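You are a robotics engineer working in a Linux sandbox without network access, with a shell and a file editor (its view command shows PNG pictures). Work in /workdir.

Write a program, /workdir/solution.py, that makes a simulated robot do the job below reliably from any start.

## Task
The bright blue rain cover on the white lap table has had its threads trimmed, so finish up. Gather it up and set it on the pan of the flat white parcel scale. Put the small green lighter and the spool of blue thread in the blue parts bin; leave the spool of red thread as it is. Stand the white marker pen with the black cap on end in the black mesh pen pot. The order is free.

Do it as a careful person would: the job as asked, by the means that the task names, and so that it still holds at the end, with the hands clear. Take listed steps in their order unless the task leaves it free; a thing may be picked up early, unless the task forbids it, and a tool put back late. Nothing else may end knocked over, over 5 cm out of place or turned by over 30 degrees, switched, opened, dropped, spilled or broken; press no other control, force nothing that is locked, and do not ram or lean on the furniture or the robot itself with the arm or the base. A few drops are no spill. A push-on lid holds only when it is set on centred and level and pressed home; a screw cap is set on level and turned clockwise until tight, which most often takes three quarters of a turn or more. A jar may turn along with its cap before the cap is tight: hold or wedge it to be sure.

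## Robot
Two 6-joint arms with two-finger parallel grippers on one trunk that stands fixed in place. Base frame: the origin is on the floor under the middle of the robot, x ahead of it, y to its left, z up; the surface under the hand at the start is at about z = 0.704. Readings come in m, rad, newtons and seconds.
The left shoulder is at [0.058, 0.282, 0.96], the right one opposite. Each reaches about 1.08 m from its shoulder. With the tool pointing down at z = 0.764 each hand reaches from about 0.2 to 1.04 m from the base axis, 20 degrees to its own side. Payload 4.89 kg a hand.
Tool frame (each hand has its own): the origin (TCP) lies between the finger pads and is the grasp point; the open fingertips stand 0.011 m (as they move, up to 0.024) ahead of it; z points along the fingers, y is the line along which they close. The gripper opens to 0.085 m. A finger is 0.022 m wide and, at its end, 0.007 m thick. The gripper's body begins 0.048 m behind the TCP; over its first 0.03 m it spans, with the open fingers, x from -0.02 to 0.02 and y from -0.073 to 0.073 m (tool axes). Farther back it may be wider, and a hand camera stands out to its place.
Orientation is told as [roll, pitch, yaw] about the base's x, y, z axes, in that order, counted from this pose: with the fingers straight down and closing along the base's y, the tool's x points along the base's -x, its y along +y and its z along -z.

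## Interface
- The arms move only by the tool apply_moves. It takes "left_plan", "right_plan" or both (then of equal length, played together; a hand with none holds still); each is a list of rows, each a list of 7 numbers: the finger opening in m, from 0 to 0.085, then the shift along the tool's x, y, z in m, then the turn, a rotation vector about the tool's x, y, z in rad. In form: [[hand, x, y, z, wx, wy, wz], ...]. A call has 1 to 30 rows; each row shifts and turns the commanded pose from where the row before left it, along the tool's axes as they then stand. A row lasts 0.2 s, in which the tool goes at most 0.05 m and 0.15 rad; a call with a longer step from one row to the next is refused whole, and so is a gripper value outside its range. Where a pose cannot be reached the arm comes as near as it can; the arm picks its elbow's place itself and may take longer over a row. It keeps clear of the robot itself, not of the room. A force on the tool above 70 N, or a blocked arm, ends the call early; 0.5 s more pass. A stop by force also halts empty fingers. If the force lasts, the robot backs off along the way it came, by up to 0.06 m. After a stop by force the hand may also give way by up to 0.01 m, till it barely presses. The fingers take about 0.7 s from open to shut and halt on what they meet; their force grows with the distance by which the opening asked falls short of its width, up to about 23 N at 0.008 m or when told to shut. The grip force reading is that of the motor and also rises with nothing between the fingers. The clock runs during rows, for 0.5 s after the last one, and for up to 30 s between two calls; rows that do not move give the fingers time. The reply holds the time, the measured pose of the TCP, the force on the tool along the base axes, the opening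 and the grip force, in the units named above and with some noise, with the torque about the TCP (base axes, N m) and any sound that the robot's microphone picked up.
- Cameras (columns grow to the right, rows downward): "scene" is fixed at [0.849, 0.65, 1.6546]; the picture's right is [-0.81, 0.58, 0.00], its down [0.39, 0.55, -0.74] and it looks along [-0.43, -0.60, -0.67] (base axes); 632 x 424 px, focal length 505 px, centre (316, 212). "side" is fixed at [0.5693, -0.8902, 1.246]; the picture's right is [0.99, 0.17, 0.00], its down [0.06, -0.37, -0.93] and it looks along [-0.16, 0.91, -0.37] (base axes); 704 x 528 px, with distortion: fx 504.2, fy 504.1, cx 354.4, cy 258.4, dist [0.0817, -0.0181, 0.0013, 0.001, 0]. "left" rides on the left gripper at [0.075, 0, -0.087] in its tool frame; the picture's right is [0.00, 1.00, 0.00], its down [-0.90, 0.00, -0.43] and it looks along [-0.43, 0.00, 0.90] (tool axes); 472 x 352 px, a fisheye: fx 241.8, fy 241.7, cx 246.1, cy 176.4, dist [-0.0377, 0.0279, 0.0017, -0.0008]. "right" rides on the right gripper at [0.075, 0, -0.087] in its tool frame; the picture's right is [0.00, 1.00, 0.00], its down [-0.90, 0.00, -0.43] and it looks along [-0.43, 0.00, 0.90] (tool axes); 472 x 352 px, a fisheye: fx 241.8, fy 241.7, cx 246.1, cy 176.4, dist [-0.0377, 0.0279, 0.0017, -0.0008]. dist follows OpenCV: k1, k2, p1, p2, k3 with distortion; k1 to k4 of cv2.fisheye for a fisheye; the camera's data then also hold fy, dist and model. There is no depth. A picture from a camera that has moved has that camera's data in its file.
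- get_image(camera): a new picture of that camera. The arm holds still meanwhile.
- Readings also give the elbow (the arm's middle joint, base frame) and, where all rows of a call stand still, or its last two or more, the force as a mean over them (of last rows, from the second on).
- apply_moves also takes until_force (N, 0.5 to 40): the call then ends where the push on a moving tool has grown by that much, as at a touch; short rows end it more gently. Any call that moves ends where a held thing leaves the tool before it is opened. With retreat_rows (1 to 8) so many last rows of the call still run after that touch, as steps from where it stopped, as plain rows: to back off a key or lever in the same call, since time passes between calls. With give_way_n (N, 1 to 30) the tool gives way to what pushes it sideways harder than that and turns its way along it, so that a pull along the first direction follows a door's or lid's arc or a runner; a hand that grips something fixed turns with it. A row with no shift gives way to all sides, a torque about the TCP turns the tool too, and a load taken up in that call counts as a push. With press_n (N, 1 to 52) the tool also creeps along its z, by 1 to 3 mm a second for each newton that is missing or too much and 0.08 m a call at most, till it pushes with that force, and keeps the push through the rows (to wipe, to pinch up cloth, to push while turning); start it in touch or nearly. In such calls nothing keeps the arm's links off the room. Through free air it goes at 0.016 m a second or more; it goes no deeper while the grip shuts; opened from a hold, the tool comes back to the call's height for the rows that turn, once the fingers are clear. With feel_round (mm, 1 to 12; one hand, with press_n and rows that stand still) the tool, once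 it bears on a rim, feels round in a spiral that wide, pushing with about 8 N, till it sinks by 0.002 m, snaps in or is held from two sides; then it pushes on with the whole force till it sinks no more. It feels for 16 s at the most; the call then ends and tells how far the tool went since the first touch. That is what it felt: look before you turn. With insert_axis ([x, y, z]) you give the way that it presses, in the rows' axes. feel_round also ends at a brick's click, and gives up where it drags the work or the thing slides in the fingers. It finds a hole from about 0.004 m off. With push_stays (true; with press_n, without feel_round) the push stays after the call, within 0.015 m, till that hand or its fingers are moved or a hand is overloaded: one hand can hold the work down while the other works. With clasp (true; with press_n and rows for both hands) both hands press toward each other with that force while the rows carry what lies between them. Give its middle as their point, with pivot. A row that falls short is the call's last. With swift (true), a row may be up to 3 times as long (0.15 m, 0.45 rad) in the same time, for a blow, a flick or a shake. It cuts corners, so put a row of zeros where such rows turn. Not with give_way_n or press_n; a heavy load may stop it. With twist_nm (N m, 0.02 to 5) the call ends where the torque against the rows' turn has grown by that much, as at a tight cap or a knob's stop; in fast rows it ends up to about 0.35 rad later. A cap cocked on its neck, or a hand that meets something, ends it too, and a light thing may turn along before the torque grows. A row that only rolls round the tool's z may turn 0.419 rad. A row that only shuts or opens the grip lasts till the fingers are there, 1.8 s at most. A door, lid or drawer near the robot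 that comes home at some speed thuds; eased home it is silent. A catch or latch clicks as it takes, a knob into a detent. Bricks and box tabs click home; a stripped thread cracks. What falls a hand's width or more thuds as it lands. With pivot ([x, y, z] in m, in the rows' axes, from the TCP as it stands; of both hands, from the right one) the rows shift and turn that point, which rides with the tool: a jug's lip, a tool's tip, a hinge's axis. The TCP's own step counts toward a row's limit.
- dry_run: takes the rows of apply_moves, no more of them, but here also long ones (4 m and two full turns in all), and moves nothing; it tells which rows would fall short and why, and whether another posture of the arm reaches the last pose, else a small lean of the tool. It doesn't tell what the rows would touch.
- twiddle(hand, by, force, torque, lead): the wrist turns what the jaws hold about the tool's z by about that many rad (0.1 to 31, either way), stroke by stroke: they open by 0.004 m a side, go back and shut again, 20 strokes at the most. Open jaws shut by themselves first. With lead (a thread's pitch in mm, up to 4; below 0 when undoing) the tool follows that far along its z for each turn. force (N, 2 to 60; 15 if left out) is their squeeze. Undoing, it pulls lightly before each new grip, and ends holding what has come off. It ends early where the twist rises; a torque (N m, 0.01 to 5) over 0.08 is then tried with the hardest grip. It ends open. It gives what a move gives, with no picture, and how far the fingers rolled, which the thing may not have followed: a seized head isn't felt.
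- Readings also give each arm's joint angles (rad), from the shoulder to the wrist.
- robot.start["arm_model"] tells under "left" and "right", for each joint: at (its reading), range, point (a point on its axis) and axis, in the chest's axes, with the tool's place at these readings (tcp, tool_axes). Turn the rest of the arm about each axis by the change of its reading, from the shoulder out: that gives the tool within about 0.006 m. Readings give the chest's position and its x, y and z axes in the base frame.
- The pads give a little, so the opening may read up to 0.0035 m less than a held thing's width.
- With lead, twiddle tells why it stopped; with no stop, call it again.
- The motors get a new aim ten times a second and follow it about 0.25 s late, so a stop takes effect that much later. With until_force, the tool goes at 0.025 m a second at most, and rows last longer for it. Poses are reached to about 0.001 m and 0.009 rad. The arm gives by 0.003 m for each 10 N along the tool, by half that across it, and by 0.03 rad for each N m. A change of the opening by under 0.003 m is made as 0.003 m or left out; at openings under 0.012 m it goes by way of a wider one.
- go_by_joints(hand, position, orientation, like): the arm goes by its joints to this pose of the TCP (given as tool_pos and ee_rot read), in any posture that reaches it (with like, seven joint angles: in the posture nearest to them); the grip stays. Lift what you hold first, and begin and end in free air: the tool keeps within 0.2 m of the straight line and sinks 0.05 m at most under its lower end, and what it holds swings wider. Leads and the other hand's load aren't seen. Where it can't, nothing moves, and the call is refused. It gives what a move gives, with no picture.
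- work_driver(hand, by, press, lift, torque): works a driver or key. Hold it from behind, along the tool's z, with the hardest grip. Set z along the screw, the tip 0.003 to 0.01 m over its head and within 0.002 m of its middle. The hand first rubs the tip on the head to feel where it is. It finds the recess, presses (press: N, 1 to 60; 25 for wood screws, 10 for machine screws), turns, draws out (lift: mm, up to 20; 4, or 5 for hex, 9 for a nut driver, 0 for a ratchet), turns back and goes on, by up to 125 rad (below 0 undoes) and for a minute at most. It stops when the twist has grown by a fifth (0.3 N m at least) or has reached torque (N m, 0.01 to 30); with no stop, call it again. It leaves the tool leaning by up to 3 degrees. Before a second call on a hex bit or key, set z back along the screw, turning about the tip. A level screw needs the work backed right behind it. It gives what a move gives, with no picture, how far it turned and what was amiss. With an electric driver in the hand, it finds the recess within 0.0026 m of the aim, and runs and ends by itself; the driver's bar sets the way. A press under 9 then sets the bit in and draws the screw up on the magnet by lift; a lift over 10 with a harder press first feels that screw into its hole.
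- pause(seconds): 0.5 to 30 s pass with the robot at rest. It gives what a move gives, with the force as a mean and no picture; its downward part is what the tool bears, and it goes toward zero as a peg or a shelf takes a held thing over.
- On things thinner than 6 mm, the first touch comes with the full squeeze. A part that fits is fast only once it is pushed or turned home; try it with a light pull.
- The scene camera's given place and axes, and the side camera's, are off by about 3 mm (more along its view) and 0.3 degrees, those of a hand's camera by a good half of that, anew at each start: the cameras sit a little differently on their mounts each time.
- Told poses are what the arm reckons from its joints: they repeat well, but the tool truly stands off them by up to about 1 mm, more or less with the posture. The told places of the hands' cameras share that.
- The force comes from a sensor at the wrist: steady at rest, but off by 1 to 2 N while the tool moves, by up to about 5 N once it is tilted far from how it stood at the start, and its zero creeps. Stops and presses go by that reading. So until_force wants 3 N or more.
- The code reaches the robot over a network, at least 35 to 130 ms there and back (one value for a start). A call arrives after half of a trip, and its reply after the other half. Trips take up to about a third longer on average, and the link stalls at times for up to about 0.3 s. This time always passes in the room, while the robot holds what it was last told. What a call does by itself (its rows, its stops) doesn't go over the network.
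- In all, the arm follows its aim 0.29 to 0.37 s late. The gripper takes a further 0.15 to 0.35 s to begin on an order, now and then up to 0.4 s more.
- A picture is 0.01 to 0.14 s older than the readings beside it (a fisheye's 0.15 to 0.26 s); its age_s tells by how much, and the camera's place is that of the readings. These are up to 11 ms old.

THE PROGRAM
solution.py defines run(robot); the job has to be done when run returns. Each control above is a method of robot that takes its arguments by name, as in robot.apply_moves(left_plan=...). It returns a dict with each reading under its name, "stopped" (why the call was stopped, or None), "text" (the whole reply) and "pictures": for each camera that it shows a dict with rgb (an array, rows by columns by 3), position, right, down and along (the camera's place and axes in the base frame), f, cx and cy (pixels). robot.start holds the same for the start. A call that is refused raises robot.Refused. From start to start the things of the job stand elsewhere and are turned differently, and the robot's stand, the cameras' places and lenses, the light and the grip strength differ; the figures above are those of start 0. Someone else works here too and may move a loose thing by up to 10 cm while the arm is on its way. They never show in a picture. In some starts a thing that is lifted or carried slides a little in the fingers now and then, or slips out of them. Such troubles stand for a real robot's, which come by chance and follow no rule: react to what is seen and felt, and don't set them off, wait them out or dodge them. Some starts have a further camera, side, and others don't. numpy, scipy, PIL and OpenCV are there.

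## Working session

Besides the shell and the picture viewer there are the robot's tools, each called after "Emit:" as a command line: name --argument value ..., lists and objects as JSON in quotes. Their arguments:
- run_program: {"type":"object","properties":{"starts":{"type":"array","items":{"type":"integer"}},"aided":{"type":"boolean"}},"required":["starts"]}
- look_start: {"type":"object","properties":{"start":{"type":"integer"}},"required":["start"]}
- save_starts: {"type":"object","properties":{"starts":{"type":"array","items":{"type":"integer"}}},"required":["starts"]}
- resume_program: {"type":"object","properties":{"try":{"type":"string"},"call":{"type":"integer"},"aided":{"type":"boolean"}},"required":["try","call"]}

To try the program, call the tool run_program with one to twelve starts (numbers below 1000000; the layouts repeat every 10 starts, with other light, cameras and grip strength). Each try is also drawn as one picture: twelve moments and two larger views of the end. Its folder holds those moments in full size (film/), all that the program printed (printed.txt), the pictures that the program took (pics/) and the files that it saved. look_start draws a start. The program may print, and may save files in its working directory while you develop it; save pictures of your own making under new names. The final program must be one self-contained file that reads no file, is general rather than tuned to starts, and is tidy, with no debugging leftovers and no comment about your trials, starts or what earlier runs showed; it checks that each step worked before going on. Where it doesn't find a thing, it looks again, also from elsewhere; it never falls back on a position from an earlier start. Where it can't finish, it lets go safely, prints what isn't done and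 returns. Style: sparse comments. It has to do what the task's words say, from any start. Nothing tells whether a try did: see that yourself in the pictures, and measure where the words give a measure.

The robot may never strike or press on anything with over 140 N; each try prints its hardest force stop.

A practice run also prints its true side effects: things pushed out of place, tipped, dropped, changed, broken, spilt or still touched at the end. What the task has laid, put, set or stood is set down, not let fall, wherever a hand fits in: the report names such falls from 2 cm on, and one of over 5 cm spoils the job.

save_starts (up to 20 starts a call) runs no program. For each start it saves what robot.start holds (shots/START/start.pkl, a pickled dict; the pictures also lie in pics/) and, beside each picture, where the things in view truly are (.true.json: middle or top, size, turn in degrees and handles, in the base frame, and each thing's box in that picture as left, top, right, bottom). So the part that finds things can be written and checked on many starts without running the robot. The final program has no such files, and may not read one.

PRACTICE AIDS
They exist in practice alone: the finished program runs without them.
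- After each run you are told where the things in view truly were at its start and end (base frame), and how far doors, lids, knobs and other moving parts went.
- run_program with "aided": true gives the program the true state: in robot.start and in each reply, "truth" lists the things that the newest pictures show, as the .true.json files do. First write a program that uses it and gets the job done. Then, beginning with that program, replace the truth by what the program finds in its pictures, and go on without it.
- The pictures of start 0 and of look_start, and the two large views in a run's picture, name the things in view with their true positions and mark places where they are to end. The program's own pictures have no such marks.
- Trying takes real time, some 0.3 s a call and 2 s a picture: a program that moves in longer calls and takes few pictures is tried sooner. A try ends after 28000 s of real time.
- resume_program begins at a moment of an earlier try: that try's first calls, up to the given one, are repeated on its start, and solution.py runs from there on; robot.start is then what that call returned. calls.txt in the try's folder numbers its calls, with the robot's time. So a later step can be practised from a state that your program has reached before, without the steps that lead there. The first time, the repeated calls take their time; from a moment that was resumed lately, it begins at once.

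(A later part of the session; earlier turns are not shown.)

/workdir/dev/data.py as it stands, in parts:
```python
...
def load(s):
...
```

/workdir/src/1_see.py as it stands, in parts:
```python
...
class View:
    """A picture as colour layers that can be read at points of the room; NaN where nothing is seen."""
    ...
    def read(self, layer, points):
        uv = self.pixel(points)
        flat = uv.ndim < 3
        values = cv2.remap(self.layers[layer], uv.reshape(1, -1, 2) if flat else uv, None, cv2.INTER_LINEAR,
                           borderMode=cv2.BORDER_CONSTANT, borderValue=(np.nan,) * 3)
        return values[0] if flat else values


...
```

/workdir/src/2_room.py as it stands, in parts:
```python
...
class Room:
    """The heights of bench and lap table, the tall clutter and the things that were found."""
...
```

```bash
cd /workdir && cat src/4_job.py
```

```text
# ---------------------------------------------------------------- the job

SURVEY = [(0.3, 0.14, 1.2, 0), (0.32, 0.36, 1.24, 0), (0.42, 0.55, 1.24, 0), (0.52, 0.33, 1.2, 0),
          (0.55, 0.13, 1.26, 0.1), (0.72, 0.25, 1.27, 0.25), (0.6, 0.52, 1.32, 0.15)]
BODIES = {
    "lighter": [(x, y, 0.006, 0.006) for x in np.linspace(-0.04, 0.04, 5) for y in (-0.006, 0.006)],
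    "spool": [(0, 0, z, SPOOL_RADIUS) for z in (0.014, 0.029)],
    "lying spool": [(x, 0, SPOOL_RADIUS, SPOOL_RADIUS) for x in (-0.008, 0.008)],
    "marker": [(x, 0, PEN_RADIUS, PEN_RADIUS) for x in np.linspace(-1, 1, 9) * (PEN_HALF - PEN_RADIUS)],
}
HANGING_COVER = np.array([(0, 0, -0.07, 0.08), (0, 0, -0.13, 0.07)])
HOVER, OVER_BIN, OVER_POT = 0.09, 0.15, 0.125
READY, RELEASE, TWIRL = 0.05, 0.016, 2.5


def options(*ranges):
    return np.array(list(product(*ranges)), float).T


def lookout(arm, x, y, z, lean):
    return np.array([x, y * SIDE[arm.name], z]), attitude(0.0, lean)


class Job:
    def __init__(self, robot):
        self.robot = robot
        self.arms = [Arm(robot, name) for name in HANDS]
        self.room, self.views, self.guesses = None, [], {}
        self.taken_from, self.cover, self.in_bin = None, None, {}

    # ------------------------------------------------------------ getting about

    def cost(self, arm, position, axes, opening, ignore=(), load=None, margin=0.02):
        """How awkward and how near to things poses are; from 100 on they are of no use."""
        slack = arm.posture(position, axes)[0]
        points, radii = arm.balls(position, axes, opening, load)
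        near, tall = self.room.thing_gap(points, radii, ignore), self.room.clutter_gap(points, radii)
        low = (points[..., 2] - radii - self.room.floor)[..., radii > 0.015].min(-1)
        return (100 * (slack < 0.12) + 10 * ramp(slack, 0.3, 0.1) + ramp(slack, 0.8, 0.3)
                + 100 * (np.minimum(near, low) < 0.001) + 20 * ramp(np.minimum(near, low), margin, 0) ** 2
                + 30 * ramp(tall, 0.03 + margin, -0.02) ** 2)

    def descent_cost(self, arm, position, axes, opening, height, ignore=(), load=None):
        return np.max([self.cost(arm, position + z * UP, axes, opening, ignore, load)
                       for z in np.linspace(0, height, int(height / 0.02) + 2)], 0)

    def route(self, arm, start, goal):
        """The poses to go through: straight if that is clear, else over the top."""
        routes = [[goal]]
        for z in np.arange(max(start[0][2], goal[0][2]), 1.32, 0.03):
            over = [(arm.within_reach(at_height(p, z), axes), axes) for p, axes in (start, goal)]
            routes.append([pose for pose, end in zip(over, (start, goal))
                           if np.linalg.norm(pose[0] - end[0]) > 0.005] + [goal])

        def price(route):
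            total = 0.0
            for a, b in zip([start] + route, route):
                positions, axes = arm.between(a, b, np.linspace(0, 1, 21))
                length = np.linalg.norm(b[0] - a[0]) + 0.1 * Rotation.from_matrix(a[1].T @ b[1]).magnitude()
                tips = positions[:, None] + np.vstack([(0, 0, 0.03, 0), arm.load])[:, :3] @ np.swapaxes(axes, 1, 2)
                scraping = 100 * ramp(tips[..., 2].min(1) - self.room.floor, 0.04, 0.01)
                total += 0.1 + length * (1 + (self.cost(arm, positions, axes, arm.opening, margin=0.04) + scraping).mean())
            return total

        return sorted(routes, key=price)

    def travel(self, arm, position, axes):
        self.make_way_for(arm)
        routes = self.route(arm, arm.pose, (position, axes))
        for route in routes[:6]:
            if arm.can_follow(route, arm.order):
                for pose in route:
                    arm.move(*pose)
                return
        raise Trouble(f"the {arm.name} hand finds no way")

    def parking(self, arm):
        return lookout(arm, *SURVEY[-1])

    def make_way_for(self, arm):
        for other in self.arms:
            if other is not arm:
                self.park(other)

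    def park(self, arm):
        if np.linalg.norm(arm.pose[0] - self.parking(arm)[0]) > 0.02:
            for pose in self.route(arm, arm.pose, self.parking(arm))[0]:
                arm.move(*pose)

    def nearest_arm(self, point):
        return min(self.arms, key=lambda arm: apart(point, arm.base)
                   - 0.1 * (np.linalg.norm(arm.pose[0] - self.parking(arm)[0]) > 0.02))

    # ------------------------------------------------------------ looking

    def move_both(self, goals):
        count = max(len(arm.eased_rows(goal)) for arm, goal in zip(self.arms, goals))
        rows = [arm.eased_rows(goal, at_least=count) for arm, goal in zip(self.arms, goals)]
        for i in range(0, count, 30):
            reply = self.robot.apply_moves(left_plan=rows[0][i:i + 30].tolist(), right_plan=rows[1][i:i + 30].tolist())
            for arm in self.arms:
                arm.reply = reply
            if reply["stopped"]:
                raise Trouble(reply["stopped"])

    def survey(self):
        """Pictures of the whole bench from high up, and from them the likely places of all things."""
        for arm in self.arms:
            arm.order = OPEN
            if self.room:
                self.park(arm)
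        self.move_both([(at_height(arm.pose[0], max(arm.pose[0][2], 1.15)), arm.pose[1]) for arm in self.arms])
        self.views = []
        for stop in SURVEY:
            self.move_both([lookout(arm, *stop) for arm in self.arms])
            self.views += [arm.picture() for arm in self.arms]
        self.room = self.room or Room(self.views)
        for name in FINDERS:
            self.guesses[name] = find(name, self.views, AREA, self.room.floor, 0.12)
            if self.guesses[name] and name not in self.in_bin:
                self.note(name, self.guesses[name][0])

    def fixed_views(self):
        return [View(self.robot.get_image(camera=name)["pictures"][name])
                for name in self.robot.start["pictures"] if name not in HANDS]

    def look(self, arm, target, distance, swing=0.0, lean=0.25):
        """A picture of a point from a free place, past any load, turned by about swing from the arm's own heading."""
        turned, leaning, aside = options(np.radians(np.arange(-140, 141, 20)), lean + np.arange(-0.3, 0.7, 0.1),
                                         (-0.35, 0.35) if len(arm.load) else (0,))
        axes = attitude(arm.facing(target) + turned, leaning)
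        sight = np.array([-0.24, 0, 0.97]) + np.outer(aside, [0, 1, 0])
        position = target - np.einsum("nij,nj->ni", axes, distance * sight + CAMERA)
        cost = self.cost(arm, position, axes, arm.order, margin=0.04) + np.abs(turned - swing) + 4 * np.abs(leaning - lean)
        for i in np.argsort(cost)[:5]:
            try:
                self.travel(arm, position[i], axes[i])
                return arm.picture()
            except Trouble:
                if len(arm.load) and not self.holds(arm):
                    raise
        raise Trouble(f"the {arm.name} hand finds no place to look from")

    def note(self, name, thing):
        self.room.things[name] = thing
        if name == "bin":
            for content, (local, yaw, kind) in self.in_bin.items():
                self.room.things[content] = Thing(kind, thing.world(local), thing.yaw + yaw)

    def spot(self, name, views, near, slack=0.0):
        """Finds a thing again in new pictures, near a place."""
        area = around(near, 0.3 if name in ("bin", "scale") else 0.19)
        found = find(name, views, area, self.room.floor, slack)
        if not found:
            return None
        scale = self.room.things.get("scale")
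        if scale and name in BODIES and (np.abs(scale.local(found[0].foot)[:2]) < SCALE_HALF).all():
            found = find(name, views, area, self.room.floor + SCALE_HIGH, slack) or found
        self.note(name, found[0])
        return found[0]

    def locate(self, name, arm=None):
        """Looks closely at a thing where it was last seen, then from elsewhere, then everywhere."""
        for again in (False, True):
            if again:
                if any(len(a.load) or len(a.hanging) for a in self.arms):
                    break
                self.survey()
            known = [self.room.things[name]] if name in self.room.things else []
            places = known + [g for g in self.guesses.get(name, []) if all(apart(g.foot, k.foot) > 0.1 for k in known)]
            for place in places[:2]:
                views, looker = [], arm or self.nearest_arm(place.foot)
                distance = 0.4 if name in ("bin", "scale") else 0.3
                for more, swing in ((0, 0), (0.08, 1.0), (0.08, -1.0)):
                    views.append(self.look(looker, place.foot + 0.03 * UP, distance + more, swing,
                                           0.0 if name in ("bin", "scale", "pot") else 0.25))
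                    thing = self.spot(name, views[-1:], place.foot) or self.spot(name, views, place.foot, 0.1 * (len(views) > 2))
                    if thing:
                        self.refresh(views[-1], thing.foot, name)
                        return thing
        raise Trouble(f"the {name} was not found")

    def refresh(self, view, place, but):
        """Brings the neighbours of a place up to date, as any of them may have been moved."""
        for name, thing in list(self.room.things.items()):
            if name != but and name not in self.in_bin and thing.kind in ("bin", "pot", "spool", "lighter", "marker"):
                corners = thing.world([(x, y, 0.05) for x in (-0.08, 0.08) for y in (-0.08, 0.08)])
                if apart(thing.foot, place) < 0.3 and np.isfinite(view.read("light", corners)).all():
                    self.spot(name, [view], thing.foot, -0.1)

    # ------------------------------------------------------------ taking and leaving

    def holds(self, arm):
        if len(arm.hanging):
            view = arm.picture()
            beyond = arm.pose[0] + grid([(0, 0.04), (-0.04, 0.04)], 0.05, 0.005).reshape(-1, 3) @ arm.pose[1].T
            return arm.opening > 0.0006 and np.nan_to_num(view.read("vivid", beyond)).mean() > 0.15
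        return len(arm.load) > 0 and arm.opening > 0.008

    def approach(self, name, plan, height):
        """Brings a hand over the pose that plan(thing) gives, till a last look shows the thing where it was."""
        steady = False
        for _ in range(4):
            thing = self.room.things[name]
            arm, position, axes = plan(thing)
            self.travel(arm, position + height * UP, axes)
            seen = refit([arm.picture()], thing)
            if (seen.score > FINDERS[name][1] and apart(seen.foot, thing.foot) < 0.01
                    and abs(wrap(seen.yaw - thing.yaw)) < 0.08):
                return arm, position, axes, seen
            if steady:
                return arm, position, axes, thing
            steady = apart(self.locate(name, arm).foot, thing.foot) < 0.008
        raise Trouble(f"the {name} does not stay where it was seen")

    def pick(self, name, plan):
        """Takes a thing from the bench by the grasp that plan(thing) gives."""
        self.locate(name)
        for arm in self.arms:
            arm.order = READY
        arm, position, axes, seen = self.approach(name, plan, HOVER)
        thing = self.room.things[name]
        position, axes = seen.world(thing.local(position)), turn(UP * (seen.yaw - thing.yaw)) @ axes
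        arm.move(position + 0.05 * UP, axes)
        touched = arm.feel(position - 0.012 * UP, axes)
        if touched:
            if arm.pose[0][2] > position[2] + 0.009:
                raise Trouble(f"the fingers came down on something at the {name}")
            seen.foot[2] += arm.pose[0][2] - position[2]
            position = at_height(position, arm.pose[0][2])
        clear = 0.009 if seen.kind == "spool" else 0.0015
        arm.move(position + (tcp_height(axes, 0.022) - tcp_height(axes, READY) + clear) * UP, axes)
        if not 0.008 < arm.fingers(0.0) < 0.034:
            arm.fingers(READY)
            raise Trouble(f"the fingers missed the {name}")
        body = np.array(BODIES[seen.kind])
        middle_of_grip = (seen.world(body[:, :3]) - arm.pose[0]) @ arm.pose[1]
        arm.load = np.column_stack([middle_of_grip - [0, middle_of_grip[:, 1].mean(), 0], body[:, 3]])
        self.taken_from = arm.pose
        del self.room.things[name]
        arm.move(arm.pose[0] + HOVER * UP)
        if not self.holds(arm):
            raise Trouble(f"the {name} slipped out")
        return arm, seen.kind

    def let_go(self, arm, opening):
        arm.fingers(opening)
        arm.load = arm.hanging = NOTHING

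    def recover(self):
        """Sets down what is still held where it was taken, and brings the hands up."""
        for arm in self.arms:
            if self.holds(arm):
                position, axes = self.taken_from
                arm.move(arm.within_reach(at_height(arm.pose[0], max(arm.pose[0][2], self.room.floor + 0.24)), arm.pose[1]))
                self.travel(arm, arm.within_reach(position + (0.2 if len(arm.hanging) else HOVER) * UP, axes), axes)
                arm.feel(position + (0.02 if len(arm.hanging) else -0.01) * UP, axes)
                self.let_go(arm, READY)
            arm.load = arm.hanging = NOTHING
            if arm.pose[0][2] < 1.1:
                arm.move(arm.within_reach(arm.pose[0] + 0.12 * UP, arm.pose[1]))
            arm.order = READY

    def first_workable(self, choices, opening, poses):
        """Of (cost, arm, ...) the cheapest whose poses the robot agrees to."""
        for cost, arm, *rest in sorted(choices, key=lambda choice: choice[0])[:25]:
            if cost < 100:
                self.make_way_for(arm)
                way = poses(*rest)
                if arm.can_follow(self.route(arm, arm.pose, way[0])[0] + way[1:], opening):
                    return arm, *rest
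        raise Trouble("there is no room for the hand")

    # ------------------------------------------------------------ lighter and spool

    def plan_grasp(self, name, thing):
        if thing.kind == "spool":
            turned, along, pitch, roll = options(np.radians(np.arange(0, 360, 15)), [0], [-0.3, -0.15, 0, 0.15, 0.3], [-0.15, 0, 0.15])
            skew = 0
        else:
            shifts = (-0.02, 0, 0.02) if thing.kind == "lighter" else (0,)
            flip, skew, along, pitch, roll = options((0, np.pi), (-0.3, 0, 0.3), shifts, [-0.4, -0.2, 0, 0.2, 0.4], [-0.15, 0, 0.15])
            turned = flip + skew
        yaw = thing.yaw + turned
        axes = attitude(yaw, np.hypot(pitch, roll), yaw + np.arctan2(roll, pitch))
        position = thing.foot + np.outer(along, heading(thing.yaw)) + np.outer(tcp_height(axes, READY), UP)
        position -= 0.015 * axes[..., 2] * [1, 1, 0]
        liking = 5 * np.abs(pitch) + 20 * np.abs(roll) + 15 * np.abs(skew) + 50 * np.abs(along)
        choices = []
        for arm in self.arms:
            cost = self.descent_cost(arm, position, axes, READY, HOVER, [name]) + liking
            cost += 0.3 * np.abs(wrap(yaw - arm.facing(position))) + 3 * apart(self.room.things["bin"].foot, arm.base)
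            cost += self.bin_places(arm, np.array([(0, 0, 0.012, 0.012)]), 0.028, -UP)[2].min()
            choices += [(cost[i], arm, position[i], axes[i]) for i in range(len(cost))]
        return self.first_workable(choices, READY, lambda p, a: [(p + HOVER * UP, a), (p, a)])

    def bin_places(self, arm, load, width, upright):
        """Poses that put a load on the bin's floor, about as it stood, with most room for the hand, and their costs."""
        box = self.room.things["bin"]
        x, y, yaw, lean, toward = options(np.arange(-0.06, 0.061, 0.02), np.arange(-0.02, 0.021, 0.01),
                                          box.yaw + np.radians(np.arange(0, 360, 15)), np.arange(-0.45, 0.46, 0.15),
                                          arm.facing(box.foot) + np.array([0, np.pi / 2]))
        axes = attitude(yaw, lean, toward)
        balls = load[:, :3] @ np.swapaxes(axes, 1, 2)
        height = np.maximum((load[:, 3] - balls[..., 2]).max(1), tcp_height(axes, width))
        position = box.world(np.column_stack([x, y, BIN_FLOOR + height])) - balls.mean(1) * [1, 1, 0]
        liking = (10 * np.arccos(np.clip((axes @ upright)[:, 2], -1, 1)) + 0.3 * np.abs(wrap(yaw - arm.facing(position)))
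                  + 20 * np.abs(np.abs(x) - 0.04) + 20 * np.abs(y))
        best = np.argsort(self.cost(arm, position, axes, width + RELEASE, load=load) + liking)[:200]
        position, axes = position[best], axes[best]
        return position, axes, self.descent_cost(arm, position, axes, width + RELEASE, OVER_BIN, load=load) + liking[best]

    def put_in_bin(self, name):
        def plan(_):
            places = self.bin_places(arm, arm.load, arm.opening, self.taken_from[1][2])
            return self.first_workable([(cost, arm, p, a) for p, a, cost in zip(*places)], arm.order,
                                       lambda p, a: [(p + OVER_BIN * UP, a), (p, a)])

        self.locate("bin")
        arm, kind = self.pick(name, partial(self.plan_grasp, name))
        for _ in range(3):
            _, position, axes, _ = self.approach("bin", plan, OVER_BIN)
            if not self.holds(arm):
                raise Trouble(f"the {name} slipped out")
            arm.feel(position - 0.02 * UP, axes)
            if arm.pose[0][2] < position[2] + 0.015:
                break
            arm.move(position + OVER_BIN * UP, axes)
            self.locate("bin", arm)
        else:
            raise Trouble("the hand does not get into the bin")
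        box = self.room.things["bin"]
        centre = arm.pose[0] + arm.pose[1] @ arm.load[:, :3].mean(0)
        self.in_bin[name] = box.local(at_height(centre, box.foot[2] + BIN_FLOOR)), bearing(axes[:, 0]) - box.yaw, kind
        self.note("bin", box)
        self.let_go(arm, arm.opening + RELEASE)
        arm.move(position + OVER_BIN * UP, axes)

    def is_in_bin(self, name):
        box = self.room.things.get("bin") or self.locate("bin")
        arm = self.nearest_arm(box.foot)
        for swing in (0, 1.2, -1.2):
            view = self.look(arm, box.foot + 0.03 * UP, 0.38, swing, -0.1)
            box = self.spot("bin", [view], box.foot) or self.locate("bin")
            if lies_in_bin(name, view, box):
                self.in_bin.setdefault(name, (np.array([0.0, 0.0, BIN_FLOOR]), 0.0, name))
                return True
        self.in_bin.pop(name, None)
        return False

    # ------------------------------------------------------------ marker

    def pot_places(self, arm, load):
        """Poses that stand a held marker on the pot's bottom, and their costs."""
        pot = self.room.things["pot"]
        low, high = sorted((load[0, :3], load[-1, :3]), key=np.linalg.norm, reverse=True)
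        along = (high - low) / np.linalg.norm(high - low)
        yaw, askew = options(np.radians(np.arange(0, 360, 15)), (0, 0.15))
        pitch = np.arctan2(-along[0], -along[2])
        axes = attitude(yaw, pitch - np.sign(pitch) * askew)
        standing = axes @ along
        position = pot.foot + (POT_FLOOR + PEN_RADIUS) * UP - axes @ low - 0.05 * standing * [1, 1, 0]
        cost = np.max([self.cost(arm, position + z * UP, axes, 0.035, ["marker", "pot"], NOTHING) for z in (0, 0.06, OVER_POT)], 0)
        return position, axes, cost + 10 * askew + 0.5 * np.abs(wrap(yaw - arm.facing(position)))

    def plan_marker(self, pen):
        """A slanting grasp near one end, so that less than a quarter turn stands the marker up."""
        end, slant, skew = options((0, np.pi), (-0.8, -0.65, -0.5, -0.35, -0.2, 0.2, 0.35, 0.5, 0.65), (0, -0.3, 0.3))
        axes = attitude(pen.yaw + end + np.pi * (slant > 0) + skew, slant)
        position = (pen.foot + 0.045 * heading(pen.yaw + end) - 0.013 * axes[..., 2] * [1, 1, 0]
                    + np.outer(tcp_height(axes, READY), UP))
        liking = 1.5 * (end > 0) + 4 * np.abs(np.abs(slant) - 0.6) + 25 * np.abs(skew)
        choices, body = [], np.array(BODIES["marker"])
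        for arm in self.arms:
            cost = self.descent_cost(arm, position, axes, READY, HOVER, ["marker"]) + liking + 3 * apart(pen.foot, arm.base)
            for i in np.flatnonzero(cost < 100):
                load = np.column_stack([(pen.world(body[:, :3]) - position[i] - 0.003 * UP) @ axes[i], body[:, 3]])
                places = sorted(zip(*self.pot_places(arm, load)), key=lambda place: place[2])[:3]
                choices += [(cost[i] + more, arm, position[i], axes[i], q, b) for q, b, more in places]
        return self.first_workable(choices, READY, lambda p, a, q, b: [
            (p + HOVER * UP, a), (p, a), (p + 0.22 * UP, a), (q + OVER_POT * UP, b), (q, b)])[:3]

    def stand_marker(self):
        self.locate("pot")
        arm, _ = self.pick("marker", self.plan_marker)
        for _ in range(3):
            pot = self.locate("pot", arm)
            choices = [(cost, arm, p, a) for p, a, cost in zip(*self.pot_places(arm, arm.load))]
            _, position, axes = self.first_workable(choices, arm.order, lambda p, a: [(p + OVER_POT * UP, a), (p, a)])
            self.travel(arm, position + OVER_POT * UP, axes)
            if not self.holds(arm):
                raise Trouble("the marker slipped out")
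            arm.feel(position - 0.02 * UP, axes, 3.0)
            if arm.pose[0][2] < position[2] + 0.04:
                break
            arm.move(position + OVER_POT * UP, axes)
        else:
            raise Trouble("the marker does not get into the pot")
        self.let_go(arm, arm.opening + 0.02)
        arm.move(arm.pose[0] - 0.04 * axes[:, 2] + 0.02 * UP)
        arm.move(arm.pose[0] + 0.06 * UP)
        self.room.things["marker"] = Thing("standing marker", pot.foot)

    def marker_stands(self):
        pot = self.room.things.get("pot") or self.locate("pot")
        arm, views = self.nearest_arm(pot.foot), []
        for swing in (-0.7, 0.7, 0):
            views.append(self.look(arm, pot.foot + 0.05 * UP, 0.3, swing, 0.15))
            if len(views) > 1:
                pot = self.spot("pot", views, pot.foot, 0.1) or self.locate("pot")
                if any(stands_in_pot(pair, pot) for pair in combinations(views, 2)):
                    self.room.things["marker"] = Thing("standing marker", pot.foot)
                    return True
        return False

    # ------------------------------------------------------------ cover

    def find_cover(self, views):
        """The cover's patch: on the lap table at first, later at any height near its last place."""
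        if self.cover is None:
            patches = cover_patches(views, AREA, self.room.shelf + 0.012)
            top = self.room.tall[np.abs(self.room.tall[:, 2] - self.room.shelf) < 0.03]
            patches = [p for p in patches if (np.linalg.norm(top - p.mean(0), axis=1) < 0.2).sum() > 100]
        else:
            heights = np.arange(self.room.floor + 0.02, self.room.shelf + 0.04, 0.02) if len(views) > 1 else [self.cover[2]]
            patches = [p for z in heights for p in cover_patches(views, around(self.cover, 0.4), z)
                       if apart(p.mean(0), self.cover) < 0.3]
        if not patches:
            return None
        patch = max(patches, key=len)
        self.cover = patch.mean(0)
        return patch

    def plan_pinch(self, patch):
        """The fingers close along the cover's length, which folds its ends together."""
        centre, pan = patch.mean(0), self.room.things["scale"].foot
        width = np.linalg.eigh(np.cov(patch[:, :2].T))[1][:, 0]
        yaw, lean = options(np.radians(np.arange(0, 360, 10)), np.arange(-0.8, 0.61, 0.1))
        axes = attitude(yaw, lean)
        position = centre - 0.012 * UP + np.outer(tcp_height(axes, OPEN), UP) - 0.02 * axes[..., 2] * [1, 1, 0]
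        choices = []
        for arm in self.arms:
            cost = self.cost(arm, position - 0.07 * axes[..., 2] + 0.02 * UP, axes, OPEN, ["cover", "scale"])
            cost += 100 * (arm.posture(position, axes)[0] < 0.3) + 0.3 * np.abs(wrap(yaw - arm.facing(centre)))
            cost += 5 * np.abs(lean) + 8 * np.sin(yaw - bearing(width)) ** 2 + apart(pan, arm.base)
            choices += [(cost[i], arm, position[i], axes[i]) for i in range(len(cost))]
        return self.first_workable(choices, OPEN, lambda p, a: [(p - 0.15 * a[:, 2], a), (p, a)])

    def pinch_cover(self):
        """Pinches the cover in its middle, so that it hangs together in a bunch."""
        patch = self.find_cover(self.views) if self.cover is None else None
        for again in range(4):
            if patch is None:
                self.survey()
                patch = self.find_cover(self.views)
                if patch is None:
                    raise Trouble("the cover was not found")
            arm, position, axes = self.plan_pinch(patch)
            arm.order = OPEN
            self.travel(arm, position - 0.15 * axes[:, 2], axes)
            was, patch = patch.mean(0), self.find_cover([arm.picture()])
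            if patch is not None and apart(patch.mean(0), was) < 0.025:
                break
        else:
            raise Trouble("the cover does not stay where it was seen")
        arm.move(position - 0.05 * axes[:, 2], axes)
        arm.feel(at_height(position, max(position[2] - 0.07, self.room.floor)), axes)
        arm.move(arm.pose[0] + (tcp_height(axes, 0.0) - tcp_height(axes, OPEN) - 0.004) * UP)
        arm.fingers(0.0)
        self.taken_from, arm.hanging = arm.pose, HANGING_COVER
        self.room.things.pop("cover", None)
        arm.move(arm.within_reach(arm.pose[0] + 0.23 * UP, axes))
        if not self.holds(arm):
            raise Trouble("the fingers missed the cover")
        return arm

    def pan(self):
        return self.room.things["scale"].world([PAN_SHIFT, 0, SCALE_HIGH])

    def weigh_cover(self):
        """Lowers the hanging cover on to the pan with a twirl, which draws its folds in."""
        if "cover" not in self.room.things:
            self.locate("scale")
        arm = self.pinch_cover()
        other = self.arms[arm is self.arms[0]]
        try:
            for _ in range(3):
                pan = self.pan()
                yaw = arm.facing(pan)
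                self.travel(arm, pan + 0.24 * UP, attitude(yaw - TWIRL / 2))
                self.spot("scale", [other.picture()] + self.fixed_views(), pan)
                if apart(self.pan(), pan) < 0.02:
                    break
            if not self.holds(arm):
                raise Trouble("the cover slipped out")
            arm.move(pan + 0.12 * UP)
            arm.move(pan + 0.05 * UP, attitude(yaw + TWIRL / 2))
        finally:
            self.cover = at_height(arm.pose[0], self.room.floor + 0.04)
        self.let_go(arm, 0.045)
        arm.move(pan + 0.2 * UP)
        self.room.things["cover"] = Thing("heap", at_height(pan, self.room.floor))

    def cover_on_pan(self):
        if self.cover is None or "scale" not in self.room.things:
            return False
        arm = self.nearest_arm(self.pan())
        views = [self.look(arm, self.pan(), 0.38, swing, 0.0) for swing in (-0.8, 0.8)]
        patches = cover_patches(views, around(self.pan(), 0.25), self.pan()[2] + 0.025)
        if not patches:
            return False
        patch = max(patches, key=len)
        over = (np.abs(self.room.things["scale"].local(patch)[:, :2]) < SCALE_HALF).all(1).mean()
        print('DEV cover', apart(patch.mean(0), self.pan()), over, len(patch))
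        return apart(patch.mean(0), self.pan()) < 0.025 and over > 0.88

    # ------------------------------------------------------------ all of it

    def attempt(self, step):
        try:
            return step()
        except (Trouble, self.robot.Refused) as trouble:
            print(f"Retreating: {trouble}")
        try:
            self.recover()
        except (Trouble, self.robot.Refused) as trouble:
            print(f"Could not retreat: {trouble}")
        return False

    def work(self):
        steps = {
            "lighter in the bin": (partial(self.put_in_bin, "lighter"), partial(self.is_in_bin, "lighter")),
            "blue spool in the bin": (partial(self.put_in_bin, "spool"), partial(self.is_in_bin, "spool")),
            "marker in the pen pot": (self.stand_marker, self.marker_stands),
            "rain cover on the scale": (self.weigh_cover, self.cover_on_pan),
        }
        left = list(steps)
        self.survey()
        for _ in range(4):
            for name in list(left):
                do, check = steps[name]
                self.attempt(do)
                if self.attempt(check):
                    left.remove(name)
        for arm in self.arms:
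            self.attempt(partial(self.park, arm))
        return left


def run(robot):
    left = Job(robot).work()
    print("Not done: " + ", ".join(left) if left else "All done.")
```

```bash
cd /workdir && cat dev/x_svy.py dev/hm.py dev/svy.py dev/lg.py dev/hook.py dev/tr.sh dev/ed.py dev/plan_test.py build.sh; ls -la runs/009_start100; nproc; free -g
```

```text
import pickle
STOPS = [(0.3, 0.14, 1.2, 0), (0.27, 0.16, 1.33, 0.2), (0.28, 0.38, 1.33, 0.2), (0.32, 0.36, 1.24, 0), (0.3, 0.6, 1.33, 0.25), (0.42, 0.55, 1.24, 0),
         (0.48, 0.58, 1.34, -0.2), (0.45, 0.33, 1.32, -0.15), (0.52, 0.33, 1.2, 0), (0.42, 0.14, 1.36, 0), (0.55, 0.13, 1.26, 0.1), (0.64, 0.18, 1.34, 0.35),
         (0.72, 0.25, 1.27, 0.25), (0.62, 0.38, 1.36, 0.3), (0.6, 0.52, 1.32, 0.15)]
def run(robot):
    J = Job(robot); pics = []; truth = {}
    J.move_both([(at_height(arm.pose[0], max(arm.pose[0][2], 1.15)), arm.pose[1]) for arm in J.arms])
    for stop in STOPS:
        J.move_both([lookout(arm, *stop) for arm in J.arms])
        for h in HANDS:
            o = robot.get_image(camera=h); pics.append(o['pictures'][h])
            for t in o['truth']: truth[t['name'] + ('R' if t['name'] == 'thread spool' and t['centre'][1] < -0.17 else '')] = t
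    pickle.dump(dict(stops=STOPS, pics=pics, truth=truth, start=robot.start), open('svy.pkl', 'wb'))
exec(open('/workdir/dev/lg.py').read())
import os
def hm(run):
    L=loadlog(run); V=[view(P) for P in L['pics'][:14]]
    fn=f'/tmp/sp_{run}.npy'
    if not os.path.exists(fn) or 'FRESH' in os.environ: np.save(fn,surface_points(V))
    X=np.load(fn); g=globals(); f0=g['surface_points']; g['surface_points']=lambda v:X
    R=Room(V); g['surface_points']=f0
    top=((R.field<0).sum(2)*0.01+R.floor)[30:135,10:180]; top=np.kron(top,np.ones((2,2)))
    im=cv2.applyColorMap((np.clip((top-0.62)/0.5,0,1)*255).astype(np.uint8),cv2.COLORMAP_JET)*(top>0.72)[...,None].astype(np.uint8)
    for t in L['start']['truth']:
        c=t.get('centre',t.get('top'))
        if t['name'] in('bottle cap','parts bin','pen pot','parcel scale pan'): cv2.circle(im,(int((c[1]+.85)/.005),int((c[0]-.15)/.005)),7,(255,255,255))
    im=im[::-1,::-1].copy(); cv2.putText(im,f'{run} {R.floor:.4f} {R.shelf:.4f}',(3,12),0,0.4,(255,255,255)); im[:,0]=255; im[0]=255
    return im
if __name__=='__main__':
    ims=[hm(r) for r in sys.argv[1:]]
    while len(ims)%4: ims.append(ims[0]*0)
    cv2.imwrite('dev/m1.png',np.vstack([np.hstack(ims[i:i+4]) for i in range(0,len(ims),4)]))
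exec(open('/workdir/dev/lg.py').read())
L=loadlog('008_start34')
class FR: start=L['start']
arm=Arm(FR,'left')
P0=L['pics'][0]; V0=view(P0)
ax0=Rotation.from_euler("xyz",P0['read']['left_ee_rot']).as_matrix()@TOOL_DOWN
camax=V0.axes@ax0
G=[grid([(0.2,1.05),(-0.55,0.56)],0.71,0.04).reshape(-1,3),grid([(0.28,1.15),(-0.7,0.71)],0.92,0.04).reshape(-1,3),grid([(0.28,0.9),(-0.7,0.71)],1.05,0.04).reshape(-1,3)]
X=np.vstack(G); lab=np.concatenate([np.full(len(g),i) for i,g in enumerate(G)])
def seen(st):
    c=0
    for s in (1,-1):
        ax=attitude(0.0,st[3]); V0.eye=np.array([st[0],s*st[1],st[2]])+ax@CAMERA; V0.axes=camax@ax.T
        c=c+np.isfinite(V0.read('light',X))
    return c
def rep(S):
    c=sum(seen(s) for s in S); return [f"{np.percentile(c[lab==i],[2,10,50])}" for i in range(3)]
def ok(st): return arm.posture(np.array(st[:3]),attitude(0.0,st[3]))[0]>0.45
if __name__=='__main__':
  print(rep(SURVEY))
  rng=np.random.default_rng(0)
  for zmax in (1.3,1.4):
    S=[list(s) for s in SURVEY]+[[0.45,0.2,1.28,-0.2],[0.55,0.62,1.28,-0.2]]; C=[seen(s) for s in S]
    def f(S,C):
        c=sum(C); p=np.array([np.array(s[:3])+attitude(0.0,s[3])@CAMERA for s in S])[:,:2]; d=np.linalg.norm(p[:,None]-p,axis=2)+np.eye(len(S))
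        return -(np.maximum(7-c,0)**2).mean()-30*np.maximum(0.15-d,0).sum()
    best=f(S,C)
    for it in range(6000):
        i=rng.integers(len(S)); s=np.clip(np.array(S[i])+rng.normal(size=4)*[0.04,0.04,0.03,0.1],[0.25,0.14,1.2,-0.5],[0.85,0.62,zmax,0.4]).round(2).tolist()
        if not ok(s): continue
        S2=S[:i]+[s]+S[i+1:]; C2=C[:i]+[seen(s)]+C[i+1:]; v=f(S2,C2)
        if v>best: S,C,best=S2,C2,v
    print(zmax,round(best,2),rep(S),sorted(S))
import sys,pickle,glob,time
sys.path.insert(0,'dev')
src=''.join(open(f).read() for f in sorted(glob.glob('/workdir/src/[0-9]*.py')))
exec(src)
np.set_printoptions(precision=3,suppress=True,linewidth=160)
def loadlog(run): return pickle.load(open(glob.glob(f'/workdir/runs/{run}*/log.pkl')[-1],'rb'))
def view(P): return View(P['pic'],P['read'].get(P['cam']+'_grip_width',OPEN))
def th(t): return None if t is None else f"{t.kind} {t.foot.round(3).tolist()} {np.degrees(wrap(t.yaw)):.0f}d s={t.score:.2f}"
def montage(L,ids,nc=3,sc=1,out='dev/m1.png'):
    ims=[]
    for i in ids:
        im=L['pics'][i]['pic']['rgb'][...,::-1].copy(); im=cv2.resize(im,(int(472*sc),int(352*sc)),interpolation=cv2.INTER_CUBIC if sc>1 else cv2.INTER_AREA)
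        cv2.putText(im,f"{i} n{L['pics'][i]['n']} {L['pics'][i]['ctx'][-30:]}",(3,14),0,0.45,(0,255,255),1); ims.append(im)
    while len(ims)%nc: ims.append(ims[0]*0)
    cv2.imwrite(out,np.vstack([np.hstack(ims[i:i+nc]) for i in range(0,len(ims),nc)]))


# ---- dev hook
import pickle as _pk, time as _tm
_run0 = run
def run(robot):
    LOG = {'pics': [], 'start': robot.start, 'truth': {}}
    st = {'last': robot.start, 'n': 0, 'ctx': ''}
    def brief(o, names=('marker pen', 'thread lighter', 'thread spool', 'pen pot', 'parts bin', 'bright blue rain cover')):
        for t in o.get('truth') or []:
            k = t['name'] + ('R' if t['name'] == 'thread spool' and t['centre'][1] < -0.17 else '')
            old = LOG['truth'].get(k); LOG['truth'][k] = t
            if old and k in names and 'centre' in t and np.linalg.norm(np.subtract(t['centre'], old['centre'])) > 0.004 and t['centre'][2] < 0.77:
                print(f"   [{st['n']}] TRUE {k}: {old['centre']} -> {t['centre']} tilt {t.get('tilt')}")
    class R:
        start = robot.start; Refused = robot.Refused
        def __getattr__(s, n):
            def f(**k):
                o = getattr(robot, n)(**k); st['n'] += 1; brief(o)
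                if n == 'get_image':
                    c = k['camera']; L = st['last']
                    LOG['pics'].append(dict(n=st['n'], cam=c, pic=o['pictures'][c], truth=o.get('truth'), ctx=st['ctx'], read={a: b for a, b in L.items() if a.startswith(('left_', 'right_'))}))
                elif n == 'dry_run':
                    if 'fall short' in o['text']: print(f"   [{st['n']}] dry:", o['text'][:170])
                else:
                    st['last'] = o
                    if o['stopped']:
                        h = 'left' if 'left_plan' in k else 'right'
                        print(f"   [{st['n']}] t={o['time']} stop:", o['stopped'][:75], o[h + '_tool_pos'], o[h + '_wrist_force'], o[h + '_grip_width'])
                return o
            return f
    def wrapm(cls, name, show):
        f0 = getattr(cls, name)
        def f(self, *a, **k):
            old = st['ctx']; st['ctx'] = old + '/' + name + ''.join(':' + x for x in a if isinstance(x, str))
            try:
                r = f0(self, *a, **k)
                if show: print(f"[{st['n']}] t={st['last']['time']} {st['ctx']}", show(self, a, r))
                return r
            finally: st['ctx'] = old
        setattr(cls, name, f)
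    th = lambda t: None if t is None else f"{t.kind} {t.foot.round(3).tolist()} {np.degrees(wrap(t.yaw)):.0f}d s={t.score:.2f}"
    wrapm(Job, 'survey', lambda s, a, r: f"floor {s.room.floor:.4f} shelf {s.room.shelf:.4f}\n" + '\n'.join(f'      {n}: {th(t)}' for n, t in s.room.things.items()))
    wrapm(Job, 'spot', lambda s, a, r: th(r))
    def fw(s, a, r):
        c = [x[0] for x in a[0] if x[2] is r[1]]
        return f"{r[0].name} p={r[1].round(3).tolist()} z={r[2][:,2].round(2).tolist()} x={r[2][:,0].round(2).tolist()} cost={min(c):.1f}"
    wrapm(Job, 'first_workable', fw)
    for n in ('put_in_bin', 'stand_marker', 'weigh_cover', 'locate', 'refresh', 'recover', 'pinch_cover'): wrapm(Job, n, None)
    wrapm(Job, 'approach', lambda s, a, r: th(r[3]))
    wrapm(Job, 'pick', lambda s, a, r: f"w={r[0].opening}")
    wrapm(Job, 'find_cover', lambda s, a, r: None if r is None else f"{r.mean(0).round(3).tolist()} n={len(r)}")
    for n in ('is_in_bin', 'marker_stands', 'cover_on_pan'): wrapm(Job, n, lambda s, a, r: r)
    wrapm(Job, 'let_go', lambda s, a, r: a[0].pose[0].tolist())
    if 'HOOK' in globals(): HOOK(wrapm, st, LOG)
    try: _run0(R())
    finally: _pk.dump(LOG, open('log.pkl', 'wb'))
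#!/bin/bash
# tr.sh run_glob [from] [to] : short trace
grep -v 'refresh:\|dry:\|changed by as much' /workdir/runs/$1/printed.txt | sed -e 's#/put_in_bin:#/B:#;s#/stand_marker#/M#;s#/weigh_cover#/C#;s#/first_workable#/fw#;s#/pick:[a-z]*#/pk#;s#/approach:#/ap:#;s#/locate:[a-z]*#/loc#;s#/spot:[a-z]*##;s#, #,#g' | cut -c1-170 | sed -n "${2:-1},${3:-999}p"
def sub(f,a,b,cnt=1):
    s=open(f).read(); assert s.count(a)>=1,(f,a); open(f,'w').write(s.replace(a,b,cnt))
def between(f,a,b,new):
    s=open(f).read(); i=s.index(a); j=s.index(b,i); open(f,'w').write(s[:i]+new+s[j:])
exec(open('/workdir/dev/lg.py').read())
from t6 import true
from data import load
import os
class FakeRobot:
    class Refused(Exception): pass
    def __init__(s,start): s.start=start
    def dry_run(s,**k): return {'text':'ok'}
def mkjob(s):
    D=load(s); J=Job(FakeRobot(D['start']))
    fn=f'/tmp/room{s}.pkl'
    if not os.path.exists(fn): pickle.dump(Room([View(P) for P in D['survey']+[D['start']['pictures'][c] for c in HANDS]]).__dict__,open(fn,'wb'))
    J.room=Room.__new__(Room); J.room.__dict__=pickle.load(open(fn,'rb')); J.room.floor=0.7
    for k in FINDERS:
        t=true(D,k); J.room.things[k]=Thing('spool' if 'spool' in k else k,at_height(t,0.7),t[3]*('spool' not in k))
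    J.make_way_for=lambda a:None
    def fw(ch,o,poses):
        c=min(ch,key=lambda c:c[0]); J.last=c; return c[1:]
    J.first_workable=fw
    return D,J
def desc(J,c,o,ign=(),load=None):
    a,p,ax=c[1:4]; pts,r=a.balls(p,ax,o,load)
    return f"{c[0]:5.1f} {a.name[0]} tilt {np.arccos(-ax[2,2]):.2f} xz {ax[2,0]:+.2f} sl {a.posture(p,ax)[0]:.2f} gap {1000*J.room.thing_gap(pts,r,ign):.0f} tall {1000*J.room.clutter_gap(pts,r):.0f}"
if __name__=='__main__':
  for s in range(20,30):
    D,J=mkjob(s); T=J.room.things; t0=time.time()
    for n in ('lighter','spool'):
        a,p,ax=J.plan_grasp(n,T[n]); c=J.last; b=np.array(BODIES[n]); ld=np.column_stack([(T[n].world(b[:,:3])-p-0.004*UP)@ax,b[:,3]])
        P,A,C=J.bin_places(a,ld,0.026,ax[2]); i=C.argmin()
        print(s,n[:5],desc(J,c,READY,[n]),'| bin',desc(J,(C[i],a,P[i],A[i]),0.042,(),ld))
    J.plan_marker(T['marker']); c=J.last
    print(s,'pen  ',desc(J,c,READY,['marker']),'| pot',desc(J,(0,c[1],c[4],c[5]),0.035,['marker','pot']),f'{time.time()-t0:.1f}s')
#!/bin/bash
# ./build.sh [dev [extra files]] : src/*.py -> solution.py
cd /workdir; cat src/[0-9]*.py > solution.py
if [ "$1" = dev ]; then shift; cat dev/hook.py "$@" >> solution.py; fi
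python3 -m py_compile solution.py && wc -l solution.py
total 19116
drwxr-xr-x  4 agent agent     4096 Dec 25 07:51 .
drwxr-xr-x 39 agent agent     4096 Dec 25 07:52 ..
-rw-r--r--  1 agent agent      933 Jan  1  1970 calls.txt
drwxr-xr-x  2 agent agent     4096 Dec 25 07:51 film
-rw-r--r--  1 agent agent  1590964 Jan  1  1970 film.png
drwxr-xr-x  2 agent agent     4096 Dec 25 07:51 pics
-rw-r--r--  1 agent agent        0 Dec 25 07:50 printed.txt
-rw-r--r--  1 agent agent    64804 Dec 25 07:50 solution.py
-rw-r--r--  1 agent agent 17893036 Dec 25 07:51 svy.pkl
2
               total        used        free      shared  buff/cache   available
Mem:               3           0           3           0           0           3
Swap:              0           0           0
```

View /workdir/start0/pics/000_scene.png

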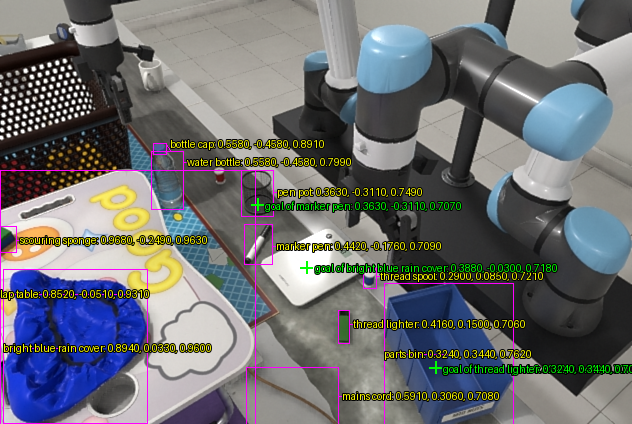

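```bash
cd /workdir && cat > dev/sv.py <<'EOF'
exec(open('/workdir/dev/lg.py').read())
import os
STARTS=[100,101,102,103,104,105,107,108,109]
def lsv(s): return pickle.load(open(f'/workdir/runs/009_start{s}/svy.pkl','rb'))
def vs(D,idx): return [View(D['pics'][2*i+h]) for i in idx for h in (0,1)]
def topim(R,D,label):
    top=((R.field<0).sum(2)*0.01+R.floor)[30:135,10:180]; top=np.kron(top,np.ones((2,2)))
    im=cv2.applyColorMap((np.clip((top-0.62)/0.5,0,1)*255).astype(np.uint8),cv2.COLORMAP_JET)*(top>0.72)[...,None].astype(np.uint8)
    for n,t in D['truth'].items():
        c=t.get('centre',t.get('top'))
        if n in('bottle cap','parts bin','pen pot','parcel scale pan'): cv2.circle(im,(int((c[1]+.85)/.005),int((c[0]-.15)/.005)),7,(255,255,255))
    im=im[::-1,::-1].copy(); cv2.putText(im,f'{label} {R.floor:.4f} {R.shelf:.4f}',(3,12),0,0.4,(255,255,255)); im[:,0]=255; im[0]=255
    return im
def sheet(ims,nc=3,out='dev/m1.png'):
    while len(ims)%nc: ims.append(ims[0]*0)
    cv2.imwrite(out,np.vstack([np.hstack(ims[i:i+nc]) for i in range(0,len(ims),nc)]))
if __name__=='__main__':
    idx=eval(sys.argv[1]); ims=[]
    for s in STARTS:
        D=lsv(s); t0=time.time(); R=Room(vs(D,idx)); ims.append(topim(R,D,s)); print(s,time.time()-t0, list(D['truth']) if s==100 else '')
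    sheet(ims)
EOF
time python3 dev/sv.py "range(15)"
```

```text
100 8.61929202079773 ['marker pen', 'pen pot', 'thread spool', 'parts bin', 'thread lighter', 'bright blue rain cover', 'parcel scale pan', 'bottle cap', 'water bottle', 'lap table', 'scouring sponge']
101 9.116549968719482 
102 8.567995071411133 
103 8.229774951934814 
104 9.045942306518555 
105 8.712542533874512 
107 8.841116905212402 
108 8.71216344833374 
109 9.201952457427979 
real	1m19.613s
user	1m23.390s
sys	0m0.911s
```

View /workdir/dev/m1.png

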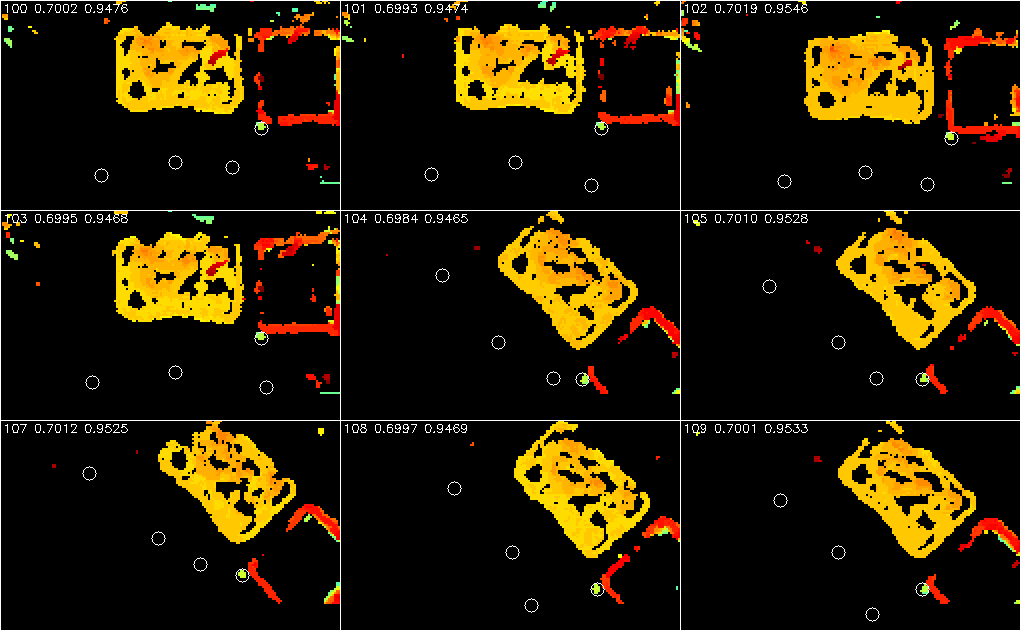

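```bash
cd /workdir && time python3 dev/sv.py "[0,1,2,4,5,7,8,9,11,12,14]" >/dev/null && cp dev/m1.png dev/m2.png && python3 dev/sv.py "[0,1,2,4,5,7,10,12,14]" > /dev/null
```

```text
real	0m58.563s
user	1m1.205s
sys	0m0.803s
```

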